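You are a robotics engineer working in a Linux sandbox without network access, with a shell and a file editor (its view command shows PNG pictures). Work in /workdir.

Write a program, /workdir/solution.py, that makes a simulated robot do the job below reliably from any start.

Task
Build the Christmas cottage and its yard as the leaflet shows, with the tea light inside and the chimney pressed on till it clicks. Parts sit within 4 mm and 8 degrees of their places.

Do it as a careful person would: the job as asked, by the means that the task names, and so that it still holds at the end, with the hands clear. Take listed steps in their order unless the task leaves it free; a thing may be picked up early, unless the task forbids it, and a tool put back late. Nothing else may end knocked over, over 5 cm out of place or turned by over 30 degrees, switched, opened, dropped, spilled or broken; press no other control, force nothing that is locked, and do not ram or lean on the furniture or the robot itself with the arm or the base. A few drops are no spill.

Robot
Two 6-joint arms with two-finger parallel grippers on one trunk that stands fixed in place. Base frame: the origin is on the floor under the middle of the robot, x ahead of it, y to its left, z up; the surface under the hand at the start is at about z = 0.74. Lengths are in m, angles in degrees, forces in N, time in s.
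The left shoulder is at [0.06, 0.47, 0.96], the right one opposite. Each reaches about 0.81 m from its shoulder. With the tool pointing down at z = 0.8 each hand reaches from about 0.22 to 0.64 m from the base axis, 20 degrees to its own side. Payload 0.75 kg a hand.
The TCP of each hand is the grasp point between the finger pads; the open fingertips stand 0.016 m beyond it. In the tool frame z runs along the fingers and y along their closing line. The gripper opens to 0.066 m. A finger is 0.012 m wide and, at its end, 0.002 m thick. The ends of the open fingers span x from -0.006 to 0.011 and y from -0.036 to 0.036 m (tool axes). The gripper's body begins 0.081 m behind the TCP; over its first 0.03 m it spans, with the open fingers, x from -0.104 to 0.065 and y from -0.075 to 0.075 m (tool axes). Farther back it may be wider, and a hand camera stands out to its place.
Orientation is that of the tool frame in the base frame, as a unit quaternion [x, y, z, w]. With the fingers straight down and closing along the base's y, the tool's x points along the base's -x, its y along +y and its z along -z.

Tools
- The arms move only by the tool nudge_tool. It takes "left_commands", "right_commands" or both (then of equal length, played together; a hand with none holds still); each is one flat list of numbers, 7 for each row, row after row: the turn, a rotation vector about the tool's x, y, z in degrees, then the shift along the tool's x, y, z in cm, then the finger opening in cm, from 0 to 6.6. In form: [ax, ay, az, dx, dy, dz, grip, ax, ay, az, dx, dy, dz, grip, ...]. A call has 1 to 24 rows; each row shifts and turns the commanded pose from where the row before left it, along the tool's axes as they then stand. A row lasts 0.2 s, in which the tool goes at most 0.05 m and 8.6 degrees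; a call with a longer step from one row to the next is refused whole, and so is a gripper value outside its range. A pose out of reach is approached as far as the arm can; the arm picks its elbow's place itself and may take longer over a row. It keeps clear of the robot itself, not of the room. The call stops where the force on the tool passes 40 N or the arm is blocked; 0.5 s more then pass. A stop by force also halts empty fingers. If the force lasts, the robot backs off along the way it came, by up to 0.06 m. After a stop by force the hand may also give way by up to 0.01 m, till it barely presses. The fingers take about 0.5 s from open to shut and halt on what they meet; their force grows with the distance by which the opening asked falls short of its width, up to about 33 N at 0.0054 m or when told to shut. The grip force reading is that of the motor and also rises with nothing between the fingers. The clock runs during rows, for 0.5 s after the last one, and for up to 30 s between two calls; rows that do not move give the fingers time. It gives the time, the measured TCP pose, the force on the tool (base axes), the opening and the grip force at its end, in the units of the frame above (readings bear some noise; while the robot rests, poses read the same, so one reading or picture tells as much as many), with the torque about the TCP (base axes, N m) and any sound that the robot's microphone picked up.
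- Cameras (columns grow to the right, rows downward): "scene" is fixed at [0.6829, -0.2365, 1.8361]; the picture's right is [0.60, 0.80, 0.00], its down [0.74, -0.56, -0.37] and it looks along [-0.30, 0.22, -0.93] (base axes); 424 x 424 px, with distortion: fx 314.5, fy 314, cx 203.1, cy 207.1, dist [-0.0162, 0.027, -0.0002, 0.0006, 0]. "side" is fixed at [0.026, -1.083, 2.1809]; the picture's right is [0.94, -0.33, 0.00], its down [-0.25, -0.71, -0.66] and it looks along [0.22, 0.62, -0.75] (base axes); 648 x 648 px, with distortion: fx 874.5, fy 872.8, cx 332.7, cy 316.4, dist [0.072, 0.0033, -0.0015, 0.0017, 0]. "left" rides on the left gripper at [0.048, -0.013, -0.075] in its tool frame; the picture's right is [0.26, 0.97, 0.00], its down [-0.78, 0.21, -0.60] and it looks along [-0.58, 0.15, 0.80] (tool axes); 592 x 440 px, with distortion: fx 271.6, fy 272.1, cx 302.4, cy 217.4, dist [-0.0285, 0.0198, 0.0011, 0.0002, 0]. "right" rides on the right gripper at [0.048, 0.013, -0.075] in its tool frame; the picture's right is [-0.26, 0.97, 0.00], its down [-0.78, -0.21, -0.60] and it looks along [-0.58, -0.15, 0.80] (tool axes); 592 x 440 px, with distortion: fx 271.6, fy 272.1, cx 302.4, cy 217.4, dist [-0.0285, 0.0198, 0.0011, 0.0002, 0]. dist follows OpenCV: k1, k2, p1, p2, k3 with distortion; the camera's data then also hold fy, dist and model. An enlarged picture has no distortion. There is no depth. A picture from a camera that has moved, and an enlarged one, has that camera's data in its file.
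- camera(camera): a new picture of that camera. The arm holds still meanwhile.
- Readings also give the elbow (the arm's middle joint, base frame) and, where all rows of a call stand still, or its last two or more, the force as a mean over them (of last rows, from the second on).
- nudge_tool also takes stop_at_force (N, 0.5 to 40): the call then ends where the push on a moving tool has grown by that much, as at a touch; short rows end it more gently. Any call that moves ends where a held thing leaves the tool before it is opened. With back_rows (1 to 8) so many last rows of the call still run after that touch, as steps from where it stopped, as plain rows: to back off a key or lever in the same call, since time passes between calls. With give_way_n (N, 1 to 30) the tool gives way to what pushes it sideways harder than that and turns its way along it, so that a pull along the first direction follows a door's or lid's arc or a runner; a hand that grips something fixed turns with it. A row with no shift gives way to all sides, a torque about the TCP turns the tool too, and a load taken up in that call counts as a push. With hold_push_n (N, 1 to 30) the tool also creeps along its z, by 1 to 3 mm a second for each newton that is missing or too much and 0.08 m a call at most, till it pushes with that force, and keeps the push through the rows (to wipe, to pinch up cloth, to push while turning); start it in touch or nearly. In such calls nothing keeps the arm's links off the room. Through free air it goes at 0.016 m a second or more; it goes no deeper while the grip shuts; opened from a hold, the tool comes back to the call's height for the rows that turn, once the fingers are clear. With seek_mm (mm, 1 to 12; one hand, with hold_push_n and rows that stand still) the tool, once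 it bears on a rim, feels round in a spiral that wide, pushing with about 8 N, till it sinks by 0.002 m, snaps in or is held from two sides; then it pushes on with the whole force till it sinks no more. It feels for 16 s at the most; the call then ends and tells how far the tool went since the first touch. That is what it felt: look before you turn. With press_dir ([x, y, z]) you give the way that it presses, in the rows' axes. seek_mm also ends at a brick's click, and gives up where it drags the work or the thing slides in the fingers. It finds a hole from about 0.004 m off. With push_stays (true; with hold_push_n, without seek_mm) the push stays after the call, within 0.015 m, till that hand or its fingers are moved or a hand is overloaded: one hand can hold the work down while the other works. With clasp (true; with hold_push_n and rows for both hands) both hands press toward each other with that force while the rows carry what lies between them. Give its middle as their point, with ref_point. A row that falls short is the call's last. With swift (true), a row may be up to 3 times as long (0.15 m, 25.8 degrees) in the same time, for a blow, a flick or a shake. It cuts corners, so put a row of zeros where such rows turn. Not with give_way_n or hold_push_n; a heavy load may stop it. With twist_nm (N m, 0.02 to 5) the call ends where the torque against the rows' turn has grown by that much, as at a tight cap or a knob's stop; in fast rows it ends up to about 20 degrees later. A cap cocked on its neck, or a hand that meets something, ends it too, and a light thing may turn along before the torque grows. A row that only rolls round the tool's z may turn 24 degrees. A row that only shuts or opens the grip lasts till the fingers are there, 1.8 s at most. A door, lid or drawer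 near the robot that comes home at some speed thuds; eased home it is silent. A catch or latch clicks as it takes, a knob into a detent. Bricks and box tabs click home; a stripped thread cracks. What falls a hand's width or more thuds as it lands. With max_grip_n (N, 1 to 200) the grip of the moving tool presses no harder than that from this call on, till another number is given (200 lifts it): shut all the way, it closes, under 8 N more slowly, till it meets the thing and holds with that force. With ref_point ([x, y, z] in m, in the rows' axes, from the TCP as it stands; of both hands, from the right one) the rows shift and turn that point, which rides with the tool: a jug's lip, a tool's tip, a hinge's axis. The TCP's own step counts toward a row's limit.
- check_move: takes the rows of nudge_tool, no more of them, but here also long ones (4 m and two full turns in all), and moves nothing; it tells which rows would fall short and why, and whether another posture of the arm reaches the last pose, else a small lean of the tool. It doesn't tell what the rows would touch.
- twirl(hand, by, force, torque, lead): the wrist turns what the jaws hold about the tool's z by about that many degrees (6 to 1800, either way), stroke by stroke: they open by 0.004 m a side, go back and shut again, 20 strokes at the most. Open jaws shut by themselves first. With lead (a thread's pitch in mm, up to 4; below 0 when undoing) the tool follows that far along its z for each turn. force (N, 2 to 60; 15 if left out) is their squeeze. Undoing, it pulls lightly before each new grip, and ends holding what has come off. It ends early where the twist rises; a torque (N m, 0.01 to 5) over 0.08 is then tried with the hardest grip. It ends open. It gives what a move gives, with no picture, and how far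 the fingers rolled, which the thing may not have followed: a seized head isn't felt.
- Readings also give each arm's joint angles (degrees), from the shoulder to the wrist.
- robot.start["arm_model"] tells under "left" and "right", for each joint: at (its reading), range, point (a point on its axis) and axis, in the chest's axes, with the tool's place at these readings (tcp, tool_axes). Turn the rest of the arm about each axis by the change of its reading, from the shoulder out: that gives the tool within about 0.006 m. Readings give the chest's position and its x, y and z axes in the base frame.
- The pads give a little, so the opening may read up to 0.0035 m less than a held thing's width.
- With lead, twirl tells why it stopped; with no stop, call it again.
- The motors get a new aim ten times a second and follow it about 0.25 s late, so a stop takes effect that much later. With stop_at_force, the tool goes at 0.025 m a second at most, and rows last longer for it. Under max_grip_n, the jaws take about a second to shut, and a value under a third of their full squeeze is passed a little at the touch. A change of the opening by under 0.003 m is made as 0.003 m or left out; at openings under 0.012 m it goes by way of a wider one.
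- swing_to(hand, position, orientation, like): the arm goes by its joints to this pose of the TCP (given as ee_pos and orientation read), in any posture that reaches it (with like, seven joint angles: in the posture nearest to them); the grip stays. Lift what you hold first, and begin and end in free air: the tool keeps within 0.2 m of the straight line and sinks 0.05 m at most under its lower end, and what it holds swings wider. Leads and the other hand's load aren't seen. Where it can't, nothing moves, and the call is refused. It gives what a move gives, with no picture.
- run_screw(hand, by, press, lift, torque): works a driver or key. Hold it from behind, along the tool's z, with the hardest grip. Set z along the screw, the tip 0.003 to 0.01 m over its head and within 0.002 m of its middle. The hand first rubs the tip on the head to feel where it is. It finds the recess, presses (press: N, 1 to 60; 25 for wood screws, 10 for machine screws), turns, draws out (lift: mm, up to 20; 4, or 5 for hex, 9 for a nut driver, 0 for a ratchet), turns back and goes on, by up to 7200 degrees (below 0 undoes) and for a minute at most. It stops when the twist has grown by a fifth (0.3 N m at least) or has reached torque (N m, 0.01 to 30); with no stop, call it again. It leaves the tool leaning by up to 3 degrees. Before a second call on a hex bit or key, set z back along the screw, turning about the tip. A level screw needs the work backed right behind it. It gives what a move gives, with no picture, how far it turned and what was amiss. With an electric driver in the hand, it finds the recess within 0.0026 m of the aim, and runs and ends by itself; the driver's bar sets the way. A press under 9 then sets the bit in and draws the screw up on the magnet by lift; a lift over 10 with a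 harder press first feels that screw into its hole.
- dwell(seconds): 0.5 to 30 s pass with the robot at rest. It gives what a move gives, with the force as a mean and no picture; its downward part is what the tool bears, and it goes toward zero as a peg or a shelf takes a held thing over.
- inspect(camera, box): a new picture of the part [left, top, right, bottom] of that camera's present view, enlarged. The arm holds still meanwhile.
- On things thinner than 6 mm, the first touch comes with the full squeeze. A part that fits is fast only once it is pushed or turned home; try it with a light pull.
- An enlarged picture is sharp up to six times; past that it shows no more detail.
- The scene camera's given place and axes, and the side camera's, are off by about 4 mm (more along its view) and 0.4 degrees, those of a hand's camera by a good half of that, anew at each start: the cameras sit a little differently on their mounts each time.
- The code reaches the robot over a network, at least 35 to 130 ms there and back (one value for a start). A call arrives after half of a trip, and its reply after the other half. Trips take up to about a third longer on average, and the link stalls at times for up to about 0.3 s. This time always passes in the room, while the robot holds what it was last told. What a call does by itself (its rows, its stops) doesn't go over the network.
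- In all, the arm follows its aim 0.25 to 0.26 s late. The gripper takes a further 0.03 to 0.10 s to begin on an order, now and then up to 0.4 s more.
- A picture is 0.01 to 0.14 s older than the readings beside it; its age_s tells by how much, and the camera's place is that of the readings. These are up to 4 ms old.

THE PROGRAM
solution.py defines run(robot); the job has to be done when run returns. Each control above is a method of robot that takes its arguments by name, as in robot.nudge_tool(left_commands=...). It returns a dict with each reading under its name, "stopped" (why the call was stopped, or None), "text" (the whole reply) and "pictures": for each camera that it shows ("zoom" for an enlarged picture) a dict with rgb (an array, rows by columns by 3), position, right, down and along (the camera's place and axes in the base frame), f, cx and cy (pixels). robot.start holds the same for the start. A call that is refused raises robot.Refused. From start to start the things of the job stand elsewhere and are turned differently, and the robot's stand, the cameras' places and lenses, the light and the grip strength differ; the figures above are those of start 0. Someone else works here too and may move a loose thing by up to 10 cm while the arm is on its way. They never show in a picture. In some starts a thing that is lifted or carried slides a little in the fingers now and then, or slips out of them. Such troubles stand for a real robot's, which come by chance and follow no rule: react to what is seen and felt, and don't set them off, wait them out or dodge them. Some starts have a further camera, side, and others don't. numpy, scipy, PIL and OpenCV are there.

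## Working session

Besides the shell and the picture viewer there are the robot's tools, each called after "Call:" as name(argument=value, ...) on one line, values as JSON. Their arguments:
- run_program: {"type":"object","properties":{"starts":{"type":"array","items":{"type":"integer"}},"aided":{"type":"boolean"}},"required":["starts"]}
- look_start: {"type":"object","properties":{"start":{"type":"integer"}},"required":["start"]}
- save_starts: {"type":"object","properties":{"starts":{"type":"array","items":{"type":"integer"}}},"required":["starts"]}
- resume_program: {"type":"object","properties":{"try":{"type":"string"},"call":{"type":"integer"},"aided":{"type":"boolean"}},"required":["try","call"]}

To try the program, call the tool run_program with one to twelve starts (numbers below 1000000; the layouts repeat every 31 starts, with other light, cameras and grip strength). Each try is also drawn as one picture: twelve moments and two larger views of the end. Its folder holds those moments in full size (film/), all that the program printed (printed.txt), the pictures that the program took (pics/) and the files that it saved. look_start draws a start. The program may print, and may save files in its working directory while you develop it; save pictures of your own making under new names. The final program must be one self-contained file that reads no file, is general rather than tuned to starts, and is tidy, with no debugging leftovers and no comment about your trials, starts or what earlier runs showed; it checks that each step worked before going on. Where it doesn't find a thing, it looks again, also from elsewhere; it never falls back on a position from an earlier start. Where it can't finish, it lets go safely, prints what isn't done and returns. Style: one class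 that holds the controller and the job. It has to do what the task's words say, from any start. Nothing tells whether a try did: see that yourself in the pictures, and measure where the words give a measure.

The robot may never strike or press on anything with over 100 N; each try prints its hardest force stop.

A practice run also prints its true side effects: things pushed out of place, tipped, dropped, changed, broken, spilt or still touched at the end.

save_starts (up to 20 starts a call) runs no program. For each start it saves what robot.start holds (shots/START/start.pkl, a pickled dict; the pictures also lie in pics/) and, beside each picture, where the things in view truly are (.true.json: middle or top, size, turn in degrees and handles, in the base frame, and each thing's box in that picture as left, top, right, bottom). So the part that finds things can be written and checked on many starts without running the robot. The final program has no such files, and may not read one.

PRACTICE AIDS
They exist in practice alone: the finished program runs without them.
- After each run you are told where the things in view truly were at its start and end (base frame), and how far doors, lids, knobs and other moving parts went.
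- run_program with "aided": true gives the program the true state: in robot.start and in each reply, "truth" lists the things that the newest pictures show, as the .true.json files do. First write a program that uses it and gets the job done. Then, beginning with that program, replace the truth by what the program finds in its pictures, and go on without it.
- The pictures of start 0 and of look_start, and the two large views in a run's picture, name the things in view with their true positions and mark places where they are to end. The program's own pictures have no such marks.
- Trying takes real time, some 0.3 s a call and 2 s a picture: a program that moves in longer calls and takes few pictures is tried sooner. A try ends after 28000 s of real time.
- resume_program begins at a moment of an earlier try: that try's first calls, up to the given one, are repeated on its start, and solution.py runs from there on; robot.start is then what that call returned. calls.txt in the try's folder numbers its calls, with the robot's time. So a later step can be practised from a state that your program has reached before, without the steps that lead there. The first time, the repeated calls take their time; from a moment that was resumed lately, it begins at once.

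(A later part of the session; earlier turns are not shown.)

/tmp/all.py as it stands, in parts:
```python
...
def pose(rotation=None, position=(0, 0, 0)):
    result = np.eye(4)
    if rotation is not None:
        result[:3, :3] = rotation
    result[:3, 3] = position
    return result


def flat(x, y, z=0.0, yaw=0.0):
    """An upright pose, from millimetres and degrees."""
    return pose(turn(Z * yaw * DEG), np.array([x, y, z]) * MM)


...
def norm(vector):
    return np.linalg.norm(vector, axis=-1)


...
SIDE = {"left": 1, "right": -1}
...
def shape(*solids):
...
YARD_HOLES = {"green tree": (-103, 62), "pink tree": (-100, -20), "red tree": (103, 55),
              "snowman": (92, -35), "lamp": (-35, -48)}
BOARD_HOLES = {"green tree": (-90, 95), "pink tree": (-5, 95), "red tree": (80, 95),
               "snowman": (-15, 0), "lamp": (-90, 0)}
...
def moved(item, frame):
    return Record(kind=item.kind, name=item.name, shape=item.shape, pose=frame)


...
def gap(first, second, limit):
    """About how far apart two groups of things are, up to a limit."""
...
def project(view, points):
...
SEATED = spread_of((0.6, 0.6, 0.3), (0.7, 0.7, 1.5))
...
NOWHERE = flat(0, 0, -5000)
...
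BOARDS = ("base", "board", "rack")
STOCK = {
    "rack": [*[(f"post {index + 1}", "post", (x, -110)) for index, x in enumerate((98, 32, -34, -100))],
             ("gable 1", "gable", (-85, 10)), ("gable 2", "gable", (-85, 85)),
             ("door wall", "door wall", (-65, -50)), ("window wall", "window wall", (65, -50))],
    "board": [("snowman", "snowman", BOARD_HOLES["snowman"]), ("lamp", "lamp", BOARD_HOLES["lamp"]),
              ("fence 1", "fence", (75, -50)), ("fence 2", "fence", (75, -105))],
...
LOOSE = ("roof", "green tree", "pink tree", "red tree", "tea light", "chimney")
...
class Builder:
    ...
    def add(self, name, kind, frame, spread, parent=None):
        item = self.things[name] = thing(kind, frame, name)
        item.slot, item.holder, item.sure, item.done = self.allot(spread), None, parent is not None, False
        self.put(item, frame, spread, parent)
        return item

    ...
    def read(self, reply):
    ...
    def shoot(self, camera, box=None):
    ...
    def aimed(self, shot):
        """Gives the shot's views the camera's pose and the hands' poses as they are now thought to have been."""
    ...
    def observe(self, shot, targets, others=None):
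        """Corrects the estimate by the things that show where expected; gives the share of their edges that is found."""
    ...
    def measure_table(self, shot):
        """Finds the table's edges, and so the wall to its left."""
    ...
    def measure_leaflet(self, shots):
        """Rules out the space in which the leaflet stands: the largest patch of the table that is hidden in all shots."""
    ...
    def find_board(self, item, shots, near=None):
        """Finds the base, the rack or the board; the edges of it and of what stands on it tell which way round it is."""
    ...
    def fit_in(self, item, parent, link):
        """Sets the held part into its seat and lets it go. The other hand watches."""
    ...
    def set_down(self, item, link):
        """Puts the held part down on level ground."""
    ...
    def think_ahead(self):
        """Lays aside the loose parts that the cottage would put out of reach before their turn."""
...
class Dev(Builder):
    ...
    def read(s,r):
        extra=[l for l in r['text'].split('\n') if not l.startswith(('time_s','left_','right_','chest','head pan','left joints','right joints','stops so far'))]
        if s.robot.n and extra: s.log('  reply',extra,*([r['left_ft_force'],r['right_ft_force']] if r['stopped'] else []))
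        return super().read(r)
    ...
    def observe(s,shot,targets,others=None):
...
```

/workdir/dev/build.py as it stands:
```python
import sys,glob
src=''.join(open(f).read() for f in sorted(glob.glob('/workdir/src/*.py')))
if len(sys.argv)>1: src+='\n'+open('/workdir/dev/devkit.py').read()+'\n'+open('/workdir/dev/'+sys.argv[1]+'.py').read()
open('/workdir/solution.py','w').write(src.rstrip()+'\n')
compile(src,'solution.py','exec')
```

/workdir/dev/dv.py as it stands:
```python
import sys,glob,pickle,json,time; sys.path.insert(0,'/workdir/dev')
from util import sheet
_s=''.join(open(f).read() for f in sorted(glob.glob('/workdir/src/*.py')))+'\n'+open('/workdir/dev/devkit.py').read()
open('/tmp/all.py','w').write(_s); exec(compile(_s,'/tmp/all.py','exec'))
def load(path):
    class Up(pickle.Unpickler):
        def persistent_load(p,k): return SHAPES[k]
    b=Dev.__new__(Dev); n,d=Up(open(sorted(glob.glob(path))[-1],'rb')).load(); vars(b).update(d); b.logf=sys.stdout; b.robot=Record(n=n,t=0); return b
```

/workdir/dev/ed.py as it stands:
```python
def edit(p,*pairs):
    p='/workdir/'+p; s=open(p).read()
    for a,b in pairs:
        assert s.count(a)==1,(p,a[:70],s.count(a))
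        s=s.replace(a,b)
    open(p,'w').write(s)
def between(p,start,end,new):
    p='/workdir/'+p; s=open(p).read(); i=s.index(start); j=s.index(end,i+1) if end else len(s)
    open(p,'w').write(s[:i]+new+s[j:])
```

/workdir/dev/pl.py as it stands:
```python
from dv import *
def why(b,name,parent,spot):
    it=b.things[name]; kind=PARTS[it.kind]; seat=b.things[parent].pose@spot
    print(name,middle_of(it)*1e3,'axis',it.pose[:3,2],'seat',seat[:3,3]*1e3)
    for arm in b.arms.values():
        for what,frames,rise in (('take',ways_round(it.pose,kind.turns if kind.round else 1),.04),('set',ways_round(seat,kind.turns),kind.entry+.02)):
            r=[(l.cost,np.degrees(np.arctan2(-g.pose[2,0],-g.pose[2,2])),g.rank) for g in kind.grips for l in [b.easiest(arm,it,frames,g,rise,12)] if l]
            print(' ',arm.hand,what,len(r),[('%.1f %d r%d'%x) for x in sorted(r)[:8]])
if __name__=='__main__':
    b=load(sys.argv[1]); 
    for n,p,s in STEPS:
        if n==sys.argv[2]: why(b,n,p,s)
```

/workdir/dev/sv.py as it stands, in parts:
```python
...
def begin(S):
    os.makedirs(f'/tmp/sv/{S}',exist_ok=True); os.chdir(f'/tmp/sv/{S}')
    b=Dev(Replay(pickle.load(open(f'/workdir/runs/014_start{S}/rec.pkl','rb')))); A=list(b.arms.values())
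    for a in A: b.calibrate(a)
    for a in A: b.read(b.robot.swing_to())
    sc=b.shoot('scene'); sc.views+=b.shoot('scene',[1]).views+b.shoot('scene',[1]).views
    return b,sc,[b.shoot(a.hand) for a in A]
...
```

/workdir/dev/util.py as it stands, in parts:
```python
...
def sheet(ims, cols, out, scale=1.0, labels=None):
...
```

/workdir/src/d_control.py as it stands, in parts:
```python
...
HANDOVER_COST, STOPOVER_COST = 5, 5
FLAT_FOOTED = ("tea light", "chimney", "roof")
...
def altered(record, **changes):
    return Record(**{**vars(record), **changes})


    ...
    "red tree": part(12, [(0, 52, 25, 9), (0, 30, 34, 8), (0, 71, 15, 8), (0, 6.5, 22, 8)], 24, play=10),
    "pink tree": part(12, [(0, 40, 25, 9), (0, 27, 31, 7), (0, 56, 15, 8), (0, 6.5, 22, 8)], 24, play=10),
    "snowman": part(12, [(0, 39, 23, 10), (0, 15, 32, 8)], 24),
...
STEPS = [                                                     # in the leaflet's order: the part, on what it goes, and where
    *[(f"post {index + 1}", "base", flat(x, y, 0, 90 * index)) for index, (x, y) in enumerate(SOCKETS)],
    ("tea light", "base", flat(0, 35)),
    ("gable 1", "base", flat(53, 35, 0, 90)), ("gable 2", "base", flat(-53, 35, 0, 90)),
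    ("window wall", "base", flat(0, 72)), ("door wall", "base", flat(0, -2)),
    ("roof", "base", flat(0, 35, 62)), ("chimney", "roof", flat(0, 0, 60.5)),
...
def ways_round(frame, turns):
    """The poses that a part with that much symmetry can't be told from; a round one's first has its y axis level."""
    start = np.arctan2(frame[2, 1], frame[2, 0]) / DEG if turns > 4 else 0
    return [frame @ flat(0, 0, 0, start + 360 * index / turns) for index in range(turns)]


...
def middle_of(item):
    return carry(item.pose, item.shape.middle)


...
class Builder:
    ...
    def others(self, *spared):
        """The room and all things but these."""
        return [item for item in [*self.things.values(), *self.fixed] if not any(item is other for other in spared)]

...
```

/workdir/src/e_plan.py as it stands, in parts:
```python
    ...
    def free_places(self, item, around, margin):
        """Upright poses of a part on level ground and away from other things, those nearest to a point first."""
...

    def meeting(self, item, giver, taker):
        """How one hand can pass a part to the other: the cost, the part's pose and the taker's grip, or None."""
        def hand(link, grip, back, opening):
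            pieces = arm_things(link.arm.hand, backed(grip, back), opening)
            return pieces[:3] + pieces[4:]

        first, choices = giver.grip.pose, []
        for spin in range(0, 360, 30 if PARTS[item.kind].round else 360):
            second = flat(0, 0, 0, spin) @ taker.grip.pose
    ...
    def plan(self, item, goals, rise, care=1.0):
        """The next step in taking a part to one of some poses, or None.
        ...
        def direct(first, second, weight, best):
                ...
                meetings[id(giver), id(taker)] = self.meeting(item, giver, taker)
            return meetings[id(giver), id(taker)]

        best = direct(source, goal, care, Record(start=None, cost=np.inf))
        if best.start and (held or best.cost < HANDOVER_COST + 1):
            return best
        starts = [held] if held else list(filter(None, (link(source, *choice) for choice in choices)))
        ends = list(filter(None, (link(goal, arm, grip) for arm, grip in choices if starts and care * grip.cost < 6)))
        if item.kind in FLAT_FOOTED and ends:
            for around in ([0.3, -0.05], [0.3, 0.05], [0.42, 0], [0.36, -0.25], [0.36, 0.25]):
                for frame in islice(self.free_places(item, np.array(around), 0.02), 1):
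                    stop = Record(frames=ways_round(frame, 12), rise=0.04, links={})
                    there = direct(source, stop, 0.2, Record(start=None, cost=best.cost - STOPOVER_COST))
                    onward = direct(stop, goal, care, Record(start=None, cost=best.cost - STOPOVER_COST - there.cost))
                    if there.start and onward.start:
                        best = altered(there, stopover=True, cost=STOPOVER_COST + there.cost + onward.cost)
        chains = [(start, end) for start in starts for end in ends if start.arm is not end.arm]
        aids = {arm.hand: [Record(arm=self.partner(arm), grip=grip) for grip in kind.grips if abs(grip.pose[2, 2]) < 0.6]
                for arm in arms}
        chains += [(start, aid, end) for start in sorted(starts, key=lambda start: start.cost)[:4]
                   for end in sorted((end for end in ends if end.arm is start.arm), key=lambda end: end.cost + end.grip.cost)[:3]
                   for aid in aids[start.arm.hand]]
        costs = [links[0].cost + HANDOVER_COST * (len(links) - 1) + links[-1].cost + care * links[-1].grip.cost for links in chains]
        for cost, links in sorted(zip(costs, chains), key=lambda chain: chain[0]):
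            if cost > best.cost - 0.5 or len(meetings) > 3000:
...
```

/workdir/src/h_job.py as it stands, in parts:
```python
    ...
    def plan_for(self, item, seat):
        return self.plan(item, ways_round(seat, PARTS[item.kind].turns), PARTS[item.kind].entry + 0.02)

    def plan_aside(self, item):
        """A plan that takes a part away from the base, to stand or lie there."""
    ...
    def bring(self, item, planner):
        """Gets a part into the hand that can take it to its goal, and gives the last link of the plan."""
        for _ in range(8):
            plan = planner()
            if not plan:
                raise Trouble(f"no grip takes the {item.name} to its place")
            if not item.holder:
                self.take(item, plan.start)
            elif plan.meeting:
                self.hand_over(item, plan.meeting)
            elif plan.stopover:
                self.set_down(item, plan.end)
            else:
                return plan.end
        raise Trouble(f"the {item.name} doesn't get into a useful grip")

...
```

```bash
cd /workdir && python - <<'E'
import sys; sys.path.insert(0,'dev')
from ed import *
edit('src/d_control.py',('''[(0, 40, 25, 9), (0, 27, 31, 7), (0, 56, 15, 8), (0, 6.5, 22, 8)]''','''[(0, 40, 25, 9), (0, 25, 32, 6), (0, 58, 14, 6), (0, 6.5, 22, 8)]'''))
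edit('src/e_plan.py',('''    def meeting(self, item, giver, taker):''','''    def stopovers(self, item):
        """Where a part can be stood to be taken anew, on level ground or in a free hole: what bears it, and its pose."""
        if item.kind in FLAT_FOOTED:
            return [(None, frame) for around in ([0.3, -0.05], [0.3, 0.05], [0.42, 0], [0.36, -0.25], [0.36, 0.25])
                    for frame in islice(self.free_places(item, np.array(around), 0.02), 1)]
        holes = [(self.things[name], self.things[name].pose @ flat(*spot)) for name, spots in
                 (("base", YARD_HOLES), ("board", BOARD_HOLES)) for spot in spots.values() if item.kind in spots]
        return [(board, frame) for board, frame in holes if norm(frame[:3, 3] - item.pose[:3, 3]) > 0.01
                and gap([moved(item, frame)], self.others(item, board, self.fixed[0]), 0.005) >= 0.005]

    def meeting(self, item, giver, taker):'''),
('''        if item.kind in FLAT_FOOTED and ends:
            for around in ([0.3, -0.05], [0.3, 0.05], [0.42, 0], [0.36, -0.25], [0.36, 0.25]):
                for frame in islice(self.free_places(item, np.array(around), 0.02), 1):
                    stop = Record(frames=ways_round(frame, 12), rise=0.04, links={})
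                    there = direct(source, stop, 0.2, Record(start=None, cost=best.cost - STOPOVER_COST))
                    onward = direct(stop, goal, care, Record(start=None, cost=best.cost - STOPOVER_COST - there.cost))
                    if there.start and onward.start:
                        best = altered(there, stopover=True, cost=STOPOVER_COST + there.cost + onward.cost)
''','''        for board, frame in self.stopovers(item) if ends else ():
            stop, toll = Record(frames=ways_round(frame, 12), rise=0.04, links={}), STOPOVER_COST + 2 * bool(board)
            there = direct(source, stop, 1 if board else 0.2, Record(start=None, cost=best.cost - toll))
            onward = there.start and direct(stop, goal, care, Record(start=None, cost=best.cost - toll - there.cost))
            if onward and onward.start:
                best = altered(there, stopover=True, board=board, cost=toll + there.cost + onward.cost)
'''))
edit('src/h_job.py',('''            elif plan.stopover:
                self.set_down(item, plan.end)
            else:
                return plan.end
''','''            elif not plan.stopover:
                return plan.end
            elif plan.board:
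                self.fit_in(item, plan.board, plan.end)
            else:
                self.set_down(item, plan.end)
'''))
E
cd dev; export OMP_NUM_THREADS=1 OPENBLAS_NUM_THREADS=1; ls ../runs/023*/cp_fail*; cat > t21.py <<'E'
from pl import *
for f in sorted(glob.glob('../runs/023*/cp_fail*')):
    b=load(f); 
    for n,p,s in STEPS:
        if n.replace(' ','') in f:
            it=b.things[n]; print(f[8:],middle_of(it)*1e3,it.pose[:3,2],it.sure,it.holder and it.holder.hand)
            if it.pose[2,3]>0:
                if not b.plan_for(it,b.things[p].pose@s): b.plan_aside(it)
E
timeout 550 python t21.py
```

```text
../runs/023_start1/cp_failchimney_1348.pkl
../runs/023_start1/cp_failtealight_763.pkl
../runs/023_start4/cp_failredtree_541.pkl
../runs/023_start4/cp_failtealight_220.pkl
../runs/023_start5/cp_failchimney_751.pkl
../runs/023_start5/cp_failgreentree_770.pkl
../runs/023_start8/cp_failchimney_513.pkl
../runs/023_start8/cp_failpinktree_543.pkl
../runs/023_start9/cp_faildoorwall_968.pkl
023_start1/cp_failchimney_1348.pkl [    0.       0.   -4984.55] [0. 0. 1.] False None
023_start1/cp_failtealight_763.pkl [    0.    -0. -4982.] [0. 0. 1.] False None
023_start4/cp_failredtree_541.pkl [ 587.5  -551.27  753.74] [-0.76 -0.58 -0.28] True None
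[541 0s] PLAN red tree 12.8s start right 105/r3 0.00 end left 29/r2 1.20 meet 29/r2 0.0 = 7.4
023_start4/cp_failtealight_220.pkl [ 304.41 -301.82  766.39] [-0.62 -0.04  0.78] True None
[220 0s] PLAN tea light 0.8s start right -20/r0 0.71 end right -20/r0 2.67  = 4.4
023_start5/cp_failchimney_751.pkl [    0.       0.   -4984.55] [0. 0. 1.] False None
023_start5/cp_failgreentree_770.pkl [ 529.28 -121.07  799.33] [-0.84  0.52 -0.17] True right
[770 0s] PLAN green tree 5.6s start right -90/r1 0.00 end left 10/r2 0.02 meet 10/r2 0.0 = 6.0
023_start8/cp_failchimney_513.pkl [402.61 -69.12 766.62] [0.26 0.97 0.  ] True None
[513 0s] PLAN chimney 0.9s none
[513 0s] PLAN chimney 0.9s none
[513 0s] PLAN chimney 0.9s none
[513 0s] PLAN chimney 0.9s none
023_start8/cp_failpinktree_543.pkl [ 529.3  -182.92  786.01] [-0.02  0.03  1.  ] True None
[543 0s] PLAN pink tree 7.9s start right 20/r0 0.05 end right 20/r0 0.10 STOP [303.  -7. 760.] = 7.4
023_start9/cp_faildoorwall_968.pkl [335.36  69.11 968.36] [-0.3  -0.06  0.95] True left
[968 0s] PLAN door wall 5.6s start left 54/r0 0.00 end left 10/r0 0.25 meet 105/r1 0.0 = 10.9
```

```bash
cd /workdir/dev; export OMP_NUM_THREADS=1 OPENBLAS_NUM_THREADS=1; cat > t22.py <<'E'
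from pl import *
for f in sorted(glob.glob('../runs/023*/cp_drag*')):
    b=load(f); print(f)
    def persist(step,item):
        print('  ASIDE',item.name,middle_of(item)*1e3,item.pose[:3,2]); p=b.plan_aside(item)
        if p: print('   ->',p.end.frame[:3,3]*1e3,p.end.frame[:3,2])
    b.persist=persist; b.think_ahead()
E
timeout 550 python t22.py
```

```text
../runs/023_start1/cp_drag_267.pkl
../runs/023_start4/cp_drag_72.pkl
../runs/023_start5/cp_drag_111.pkl
[111 0s] PLAN green tree 15.9s start right 90/r1 0.36 end left 20/r0 0.06 meet 20/r0 0.8 = 6.2
../runs/023_start8/cp_drag_74.pkl
[74 0s] PLAN chimney 1.1s none
  ASIDE chimney [402.91 -68.89 766.99] [0.26 0.97 0.01]
[74 0s] PLAN chimney 1.5s start right -90/r0 0.36 end right -90/r0 0.37  = 1.6
   -> [ 450.   -384.56  751.49] [ 0.   -1.   -0.03]
[74 0s] PLAN green tree 2.0s start left 45/r0 2.07 end left 45/r0 0.31  = 3.1
../runs/023_start9/cp_drag_76.pkl
[76 0s] PLAN tea light 5.9s start right -29/r0 0.51 end right -29/r0 0.17 STOP [ 375. -250.  758.] = 7.0
```

```bash
cd /workdir/dev; cat sv2.py; cat exp10.py; cat util.py; cat sm; cat lr; ls ../runs/014_start1 ../runs/023_start1/pics 2>/dev/null | head -20
```

```text
from sv import *
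def survey(S):
    b,sc,H=begin(S); b.keep=False; shots=[sc]+H
    for name in BOARDS + LOOSE:
        item = b.add(name, name, NOWHERE, SEATED)
        for member, kind, place in STOCK.get(name, ()): b.add(member, kind, NOWHERE @ flat(*place), SEATED, item)
    b.measure_table(sc)
    for n in BOARDS: b.find_board(b.things[n],shots)
    for shot in shots: b.observe(shot, list(b.things.values()))
    b.measure_table(b.aimed(sc)); b.measure_leaflet(sc)
    for n in LOOSE[:-1]: b.spot(b.things[n],shots)
    return b,shots
if __name__=='__main__':
  rows=[]
  for S in map(int,sys.argv[1:]):
    b,shots=survey(S); it=b.things['chimney']; o=b.options(it,shots); best=[]
    for p in o:
        if all(norm(p.pose[:3,3]-q.pose[:3,3])>.04 for q in best): best.append(p)
    print(S,b.fixed[0].shape.solids[0].low[:2],[((p.pose[:2,3]*1e3).round(),round(p.score*1e3,2),round(p.share,2)) for p in best[:3]])
    row=[]; b.dump('ss.pkl',(b.things,b.fixed,[[v for v in s.views] for s in shots]))
    for v in [v for s in shots for v in s.views[1:] or s.views]:
        c=project(v,carry(best[0].pose,it.shape.middle) if best else np.array([.5,-.37,.75]))
        if in_view(v,c): row.append(cv2.resize(cv2.getRectSubPix(v.rgb[...,::-1].astype(np.uint8),(60,60),tuple(c)),(180,180),interpolation=cv2.INTER_CUBIC))
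    rows.append(np.hstack((row+[np.zeros((180,180,3),np.uint8)]*3)[:3]))
  cv2.imwrite('/workdir/v/t.png',np.vstack([np.hstack((rows+rows)[i:i+2]) for i in range(0,len(rows),2)]))
def eye(arm,target,dist,elev,az):
    d=np.array([np.cos(az*DEG)*np.cos(elev*DEG),np.sin(az*DEG)*np.cos(elev*DEG),-np.sin(elev*DEG)])
    R=turn(Z*(az-15*SIDE[arm.hand])*DEG)@turn(-Y*(90-elev-22)*DEG)@DOWN
    return pose(R,target-d*dist-R@arm.lens[:3,3])
def body(b):
    L,R=b.arms['left'],b.arms['right']; rec=[b.robot.start]
    keep=lambda:rec.append(b.robot.last)
    for a in (L,R): b.calibrate(a); keep()
    for a in (L,R): b.swing(a,eye(a,np.array([.45,.28*SIDE[a.hand],.75]),.42,55,-12*SIDE[a.hand])); keep()
    s=b.shoot('scene'); keep()
    for sy in (1,-1): b.enlarge(s,np.array([[x,y*sy,.76] for x in (.26,.76) for y in (-.1,.6)])); keep()
    for a in (L,R): b.shoot(a.hand); keep()
    for a in (L,R): b.swing(a,eye(a,np.array([.56,.16 if a is L else -.3,.75]),.36,60,-25 if a is L else 0)); keep()
    for a in (L,R): b.shoot(a.hand); keep()
    b.swing(L,eye(L,np.array([.8,.22,.82]),.45,32,-10)); s=b.shoot('left')
    b.enlarge(s,np.array([[x,y,z] for x in (.7,.85) for y in (.05,.45) for z in (.75,.9)])); keep()
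    pickle.dump([{k:v for k,v in r.items() if k!='text'} for r in rec],open('rec.pkl','wb'))
import numpy as np, cv2, json, pickle, glob, os
def sheet(ims, cols, out, scale=1.0, labels=None):
    ims=[cv2.resize(i,None,fx=scale,fy=scale,interpolation=cv2.INTER_AREA if scale<1 else cv2.INTER_CUBIC) if scale!=1 else i for i in ims]
    h=max(i.shape[0] for i in ims); w=max(i.shape[1] for i in ims)
    rows=(len(ims)+cols-1)//cols
    S=np.zeros((rows*h,cols*w,3),np.uint8)
    for k,i in enumerate(ims):
        r,c=divmod(k,cols); S[r*h:r*h+i.shape[0],c*w:c*w+i.shape[1]]=i
        if labels: cv2.putText(S,str(labels[k]),(c*w+4,r*h+16),0,0.55,(0,255,255),2)
    cv2.imwrite(out,S)
#!/usr/bin/env python3
# usage: sm RUN [START..] : one line per step
import sys,glob,re
run='%03d'%int(sys.argv[1])
for d in sorted(glob.glob(f'/workdir/runs/{run}_start*'),key=lambda d:int(d.split('start')[1])):
    s=d.split('start')[1]
    if sys.argv[2:] and s not in sys.argv[2:]: continue
    out=[]; cur=['pre',0,0,[],0]
    def flush():
        n,taps,ho,tr,c=cur
        t=[]
        for x in tr:
            if t and t[-1][0]==x: t[-1][1]+=1
            else: t.append([x,1])
        out.append(n.replace(' ','')+':%d'%taps+'H'*ho+(' @%s['%c+'; '.join(x+('*%d'%k if k>1 else '') for x,k in t)+']' if t else ''))
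    for l in open(d+'/log.txt'):
        m=re.match(r'\[(\d+) \d+s\] (.*)',l)
        if not m:
            if re.match(r'\S*(Error|Trouble|Refused)',l): cur[3].append('EXC '+l.strip()[:80])
            continue
        c,t=m.groups()
        if t.startswith('====='): flush(); cur=[re.sub(r' \d+s real','',t[6:]),0,0,[],c]
        elif t.startswith('touch'): cur[1]+=1
        elif t.startswith('passed'): cur[2]+=1
        elif t.startswith('TROUBLE'): cur[3].append(t[8:].replace('the ','').replace(cur[0],'X').replace('is not where it was expected','?').replace('no grip takes X to its place','noplan'))
        elif t.startswith(('GAVE UP','NOT ','ASIDE')): cur[3].append(t[:7] if t[0]=='G' else t[:40])
        elif t.startswith('  reply'): cur[3].append('<'+re.sub(r"[\[\]']|None |sound: ",'',t[8:])[:40]+'>')
    flush(); print(s+':',' '.join(out))
#!/bin/bash
# usage: lr RUN START FROM TO [WIDTH]: log lines of these calls
grep -v "reply None .'head[^']*'.$" /workdir/runs/$(printf %03d $((10#$1)))_start$2/log.txt | awk -v a=$3 -v b=$4 '{n=substr($1,2)+0} n>=a && n<=b' | cut -c1-${5:-170}
../runs/014_start1:
calls.txt
cp_end_16.pkl
film
film.png
log.txt
pics
printed.txt
rec.pkl
see
solution.py

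../runs/023_start1/pics:
000_left.json
000_left.png
000_right.json
000_right.png
000_scene.json
000_scene.png
000_side.json
```

```bash
cd /workdir/dev; cat sv.py
```

```text
from lay import *
class Replay:
    Refused=Exception
    def __init__(s,rec): s.rec=rec; s.start=rec[0]; s.i=0
    def __getattr__(s,n):
        def f(**k): s.i+=1; return s.rec[s.i]
        return f
def begin(S):
    os.makedirs(f'/tmp/sv/{S}',exist_ok=True); os.chdir(f'/tmp/sv/{S}')
    b=Dev(Replay(pickle.load(open(f'/workdir/runs/014_start{S}/rec.pkl','rb')))); A=list(b.arms.values())
    for a in A: b.calibrate(a)
    for a in A: b.read(b.robot.swing_to())
    sc=b.shoot('scene'); sc.views+=b.shoot('scene',[1]).views+b.shoot('scene',[1]).views
    return b,sc,[b.shoot(a.hand) for a in A]
def check(b,S):
    out=[]
    for it in b.things.values():
        key={'post':'corner','tea light':'tea','window wall':'window','door wall':'door'}.get(it.kind,it.kind.split()[0])
        T=[t for t in truth(S) if key in t['name']]
        if not T or it.name in('post 2','post 3','post 4','gable 1','gable 2','door wall','window wall','fence 2'): continue
        m=carry(it.pose,it.shape.middle); t=min(T,key=lambda t:norm(m-t['centre']))
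        tilt=np.degrees(np.arccos(np.clip(it.pose[2,2],-1,1)))
        out.append('%s %.0f/%.0f%s'%(it.name[:4],norm((m-t['centre'])[:2])*1e3,(m-t['centre'])[2]*1e3,' y%.0f'%((np.degrees(yaw_of(it.pose))-t['yaw']+90)%(360 if it.kind=='base' else 180)-90) if it.kind in('base','roof','post','fence') else ' t%.0f:%.0f'%(tilt,t['tilt'])))
    c=b.things['chimney'].pose; print(S,' | '.join(out),'| chim',c[:3,3],'t%.0f'%np.degrees(np.arccos(np.clip(c[2,2],-1,1))))
if __name__=='__main__':
  for S in map(int,sys.argv[1:]):
    b,sc,H=begin(S); t0=time.time(); spots=b.measure_table(sc); far=flat(0,0,-5000); ok=[]
    for n in BOARDS:
        it=b.add(n,n,far,SEATED)
        for name,kind,spot in STOCK.get(n,()): b.add(name,kind,far@flat(*spot),SEATED,it)
        b.trials=[]; ok.append(b.find_board(it,[sc]+H))
    t1=time.time(); b.measure_leaflet(sc,spots)
    for h in H: b.observe(h,list(b.things.values()))
    sh=[]
    for n in ('roof','green tree','red tree','pink tree','tea light','chimney'):
        it=b.add(n,n,far,SEATED); o=b.options(it,[sc]+H); sh.append('%.2f'%o[0].share+'(%.2f)'%(max([p.score for p in o if norm(p.pose[:3,3]-o[0].pose[:3,3])>.05]+[0])/o[0].score) if o else 'none')
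        if o: b.relocate(it,o[0].pose,spread_of(4,8))
    print(S,ok,[np.r_[f.shape.solids[0].low[:2],f.shape.solids[0].high[1]] for f in b.fixed[::2]],sh,'%.0fs %.0fs'%(t1-t0,time.time()-t1)); check(b,S)
    cv2.imwrite('all.png',np.hstack([draw(v,b.others(),list(b.things.values()))[:424] for s in [sc]+H for v in b.aimed(s).views[-2:]]))
    b.save('sv')
```

```bash
cd /workdir/dev; export OMP_NUM_THREADS=1 OPENBLAS_NUM_THREADS=1; cat > sv3.py <<'E'
from sv import *
def survey(S):
    b,sc,H=begin(S); b.keep=False; b.logf=open('/dev/null','w'); shots=[sc]+H
    for name in BOARDS + LOOSE:
        item = b.add(name, name, NOWHERE, SEATED)
        for member, kind, place in STOCK.get(name, ()): b.add(member, kind, NOWHERE @ flat(*place), SEATED, item)
    b.measure_table(sc)
    for n in BOARDS: b.find_board(b.things[n],shots)
    for shot in shots: b.observe(shot, list(b.things.values()))
    b.measure_table(b.aimed(sc))
    for a in b.arms.values(): b.read(b.robot.swing_to())
    more=[b.shoot(h) for h in SIDE]
    for shot in more: b.observe(shot,[i for i in b.things.values() if i.sure])
    b.measure_leaflet(shots+more)
    return b,shots+more
ims=[]
for S in map(int,sys.argv[1:]):
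    b,shots=survey(S); v=shots[0].views[0]; im=v.rgb[...,::-1].astype(np.uint8).copy()
    if len(b.fixed)>3:
        c=b.fixed[3].shape.solids[0].corners; f=c[c[:,2]<.76]; print(S,f.min(0),f.max(0))
        cv2.polylines(im,[cv2.convexHull(np.int32(project(v,f)))],True,(0,0,255),1)
    ims.append(cv2.resize(im,(400,400*im.shape[0]//im.shape[1])))
sheet(ims,3,'/workdir/v/a.png',labels=sys.argv[1:])
E
timeout 560 python sv3.py 1 0 3 4 10 14
```

```text
Traceback (most recent call last):
  File "/workdir/dev/sv3.py", line 18, in <module>
    b,shots=survey(S); v=shots[0].views[0]; im=v.rgb[...,::-1].astype(np.uint8).copy()
            ~~~~~~^^^
  File "/workdir/dev/sv3.py", line 3, in survey
    b,sc,H=begin(S); b.keep=False; b.logf=open('/dev/null','w'); shots=[sc]+H
           ~~~~~^^^
  File "/workdir/dev/sv.py", line 10, in begin
    b=Dev(Replay(pickle.load(open(f'/workdir/runs/014_start{S}/rec.pkl','rb')))); A=list(b.arms.values())
  File "/tmp/all.py", line 2033, in __init__
    if {'left','right'}<=set(robot.start.get('pictures') or ()): super().__init__(Counted(robot))
                                                                 ~~~~~~~~~~~~~~~~^^^^^^^^^^^^^^^^
  File "/tmp/all.py", line 849, in __init__
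    self.read(robot.start)
    ~~~~~~~~~^^^^^^^^^^^^^
  File "/tmp/all.py", line 2043, in read
    extra=[l for l in r['text'].split('\n') if not l.startswith(('time_s','left_','right_','chest','head pan','left joints','right joints','stops so far'))]
                      ~^^^^^^^^
KeyError: 'text'
```

View /workdir/v/a.png

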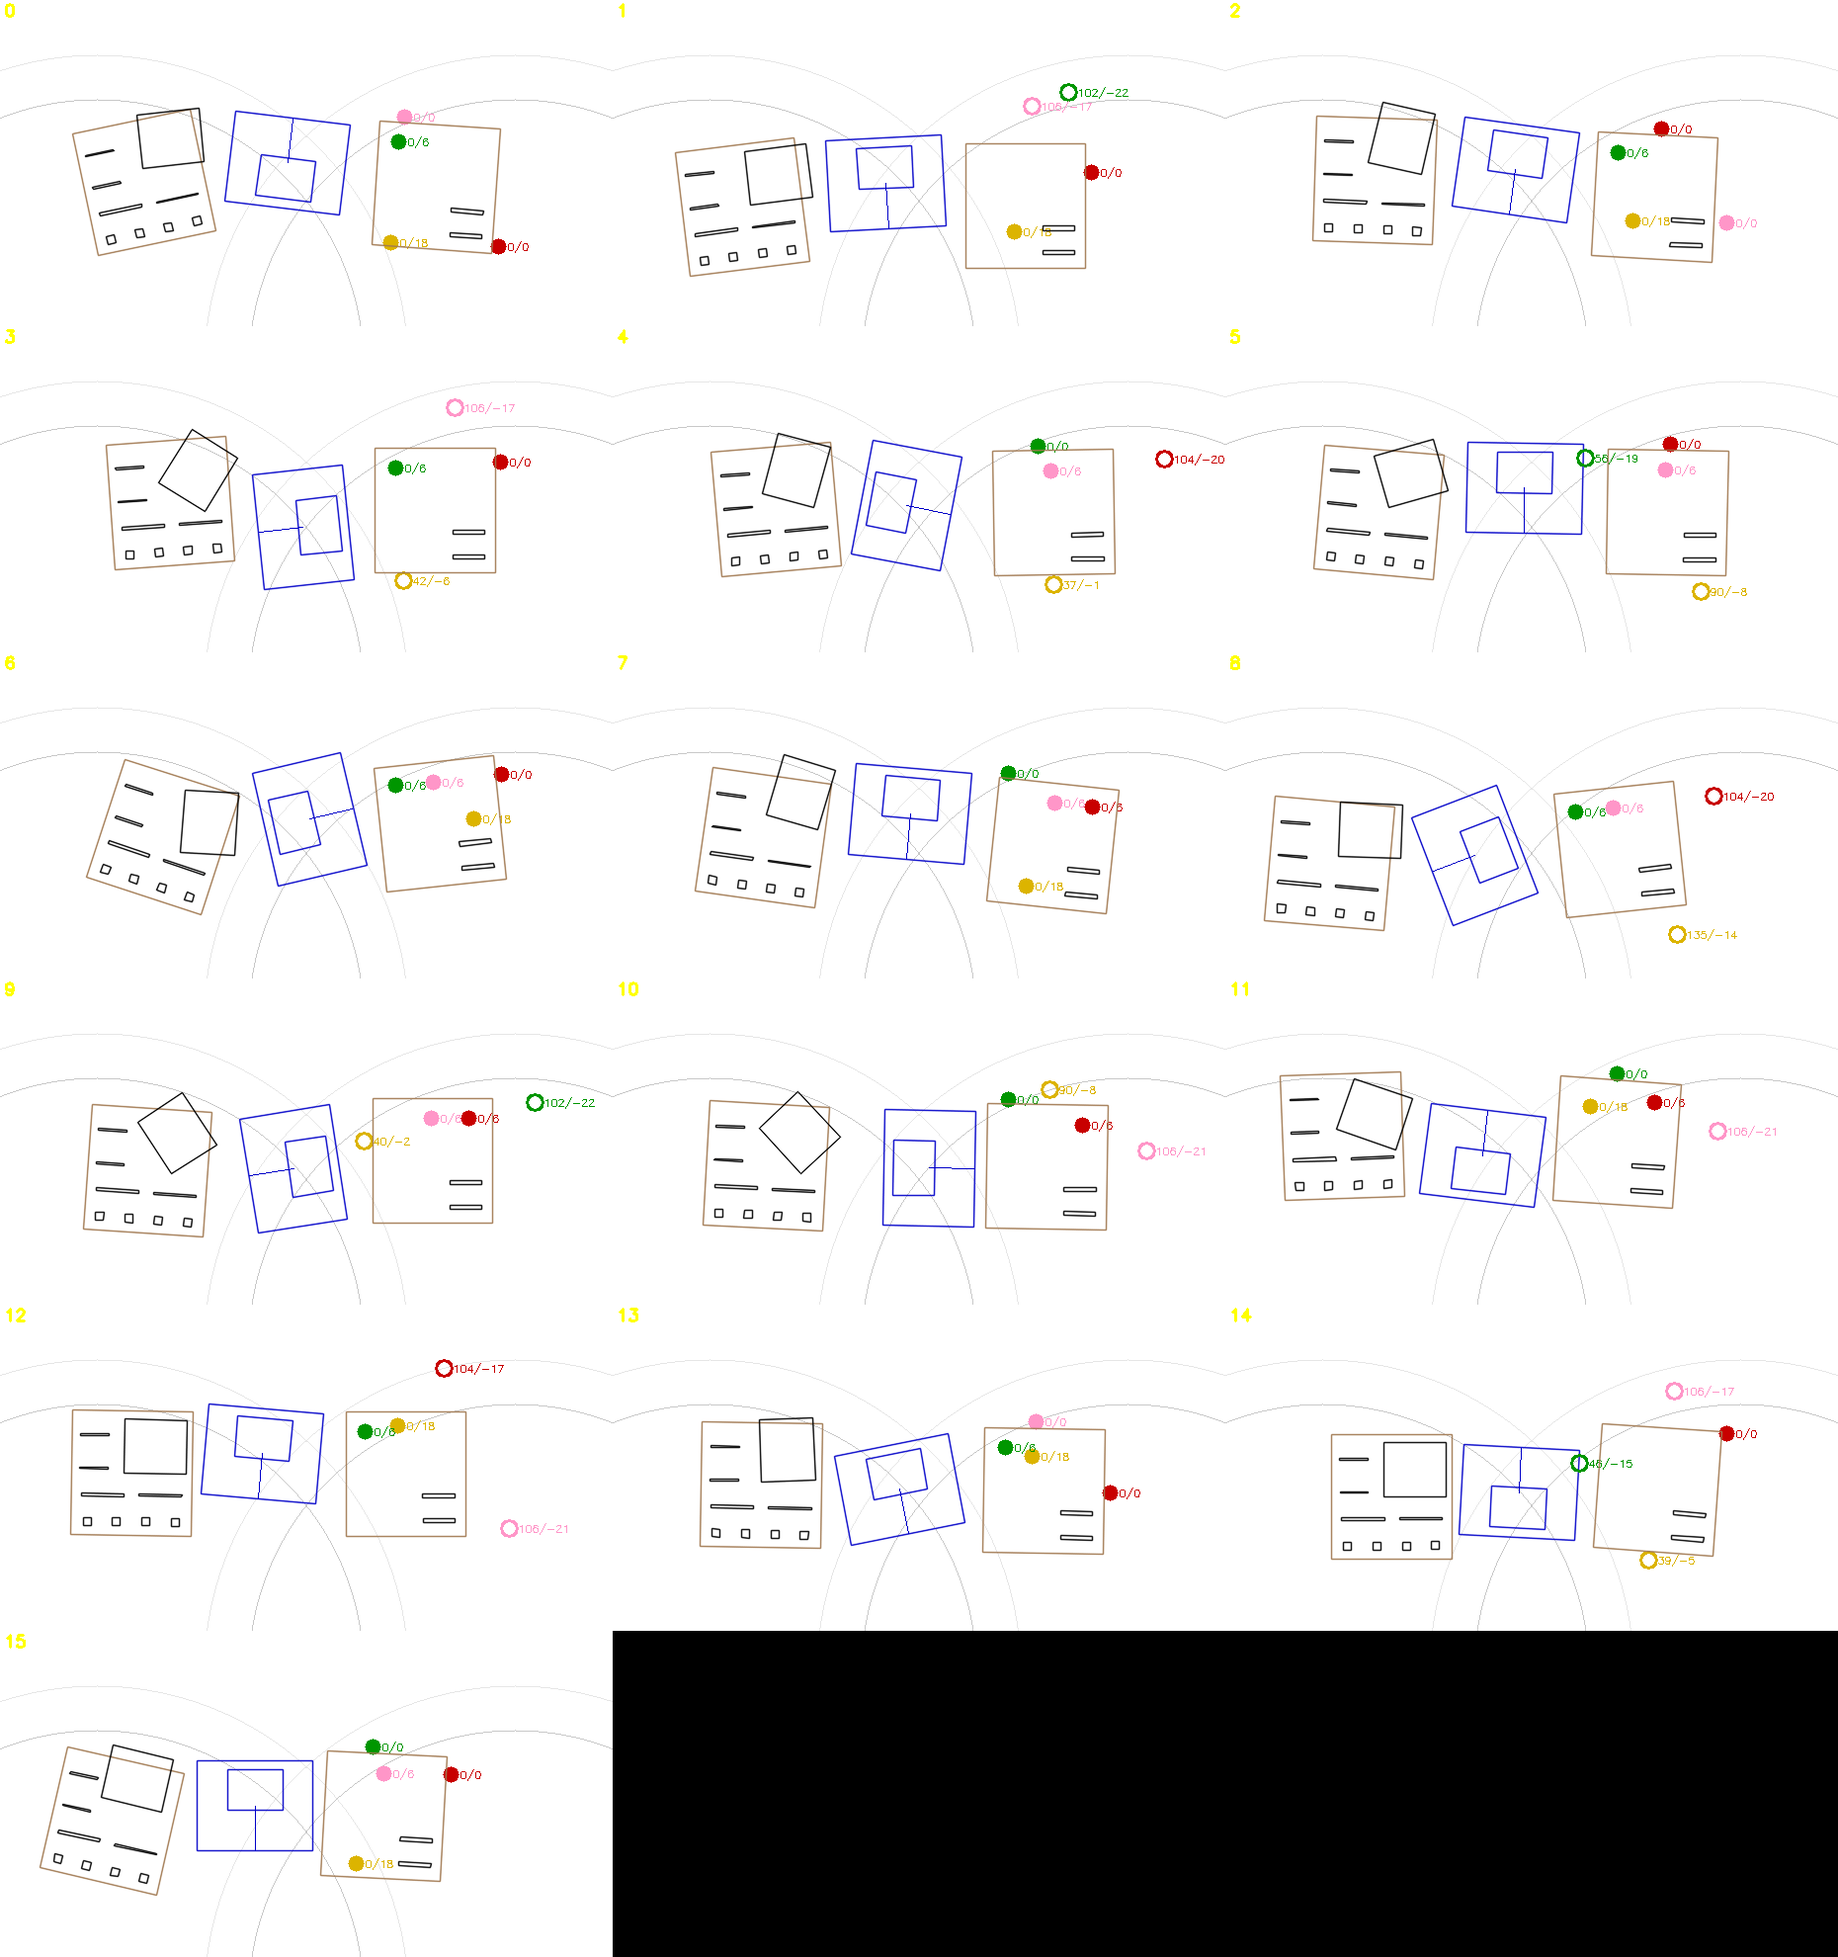

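```bash
cd /workdir/dev; export OMP_NUM_THREADS=1 OPENBLAS_NUM_THREADS=1; sed -i "s/def __init__(s,rec): s.rec=rec;/def __init__(s,rec): rec=[dict(r,text='') for r in rec]; s.rec=rec;/" sv.py; timeout 560 python sv3.py 1 0 3 4 10 14 && echo ok
```

```text
1 [0.62 0.04 0.74] [1.05 0.52 0.74]
0 [ 0.7  -0.02  0.74] [1.12 0.44 0.74]
3 [0.71 0.   0.74] [1.14 0.48 0.74]
4 [0.73 0.02 0.74] [1.15 0.49 0.74]
10 [0.67 0.05 0.74] [1.09 0.57 0.74]
14 [0.62 0.01 0.74] [1.05 0.5  0.74]
ok
```

View /workdir/v/a.png

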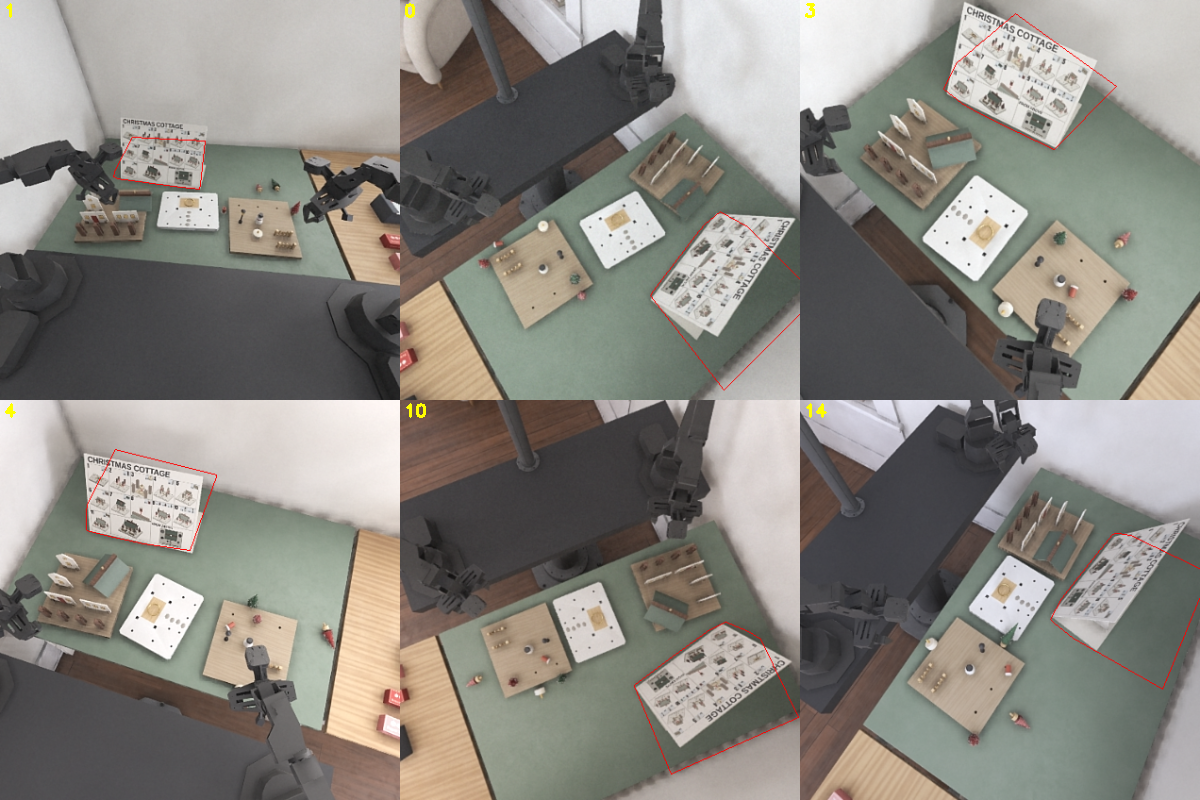

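```bash
cd /workdir && rm -rf runs/0[01]*/pics runs/02[0-3]*/pics runs/0[01]*/see && python dev/build.py exp15 && python -c "import ast;ast.parse(open('solution.py').read())" && tar czf bak/ctx8a.tgz src dev/*.py
```

```text
(no output)
```

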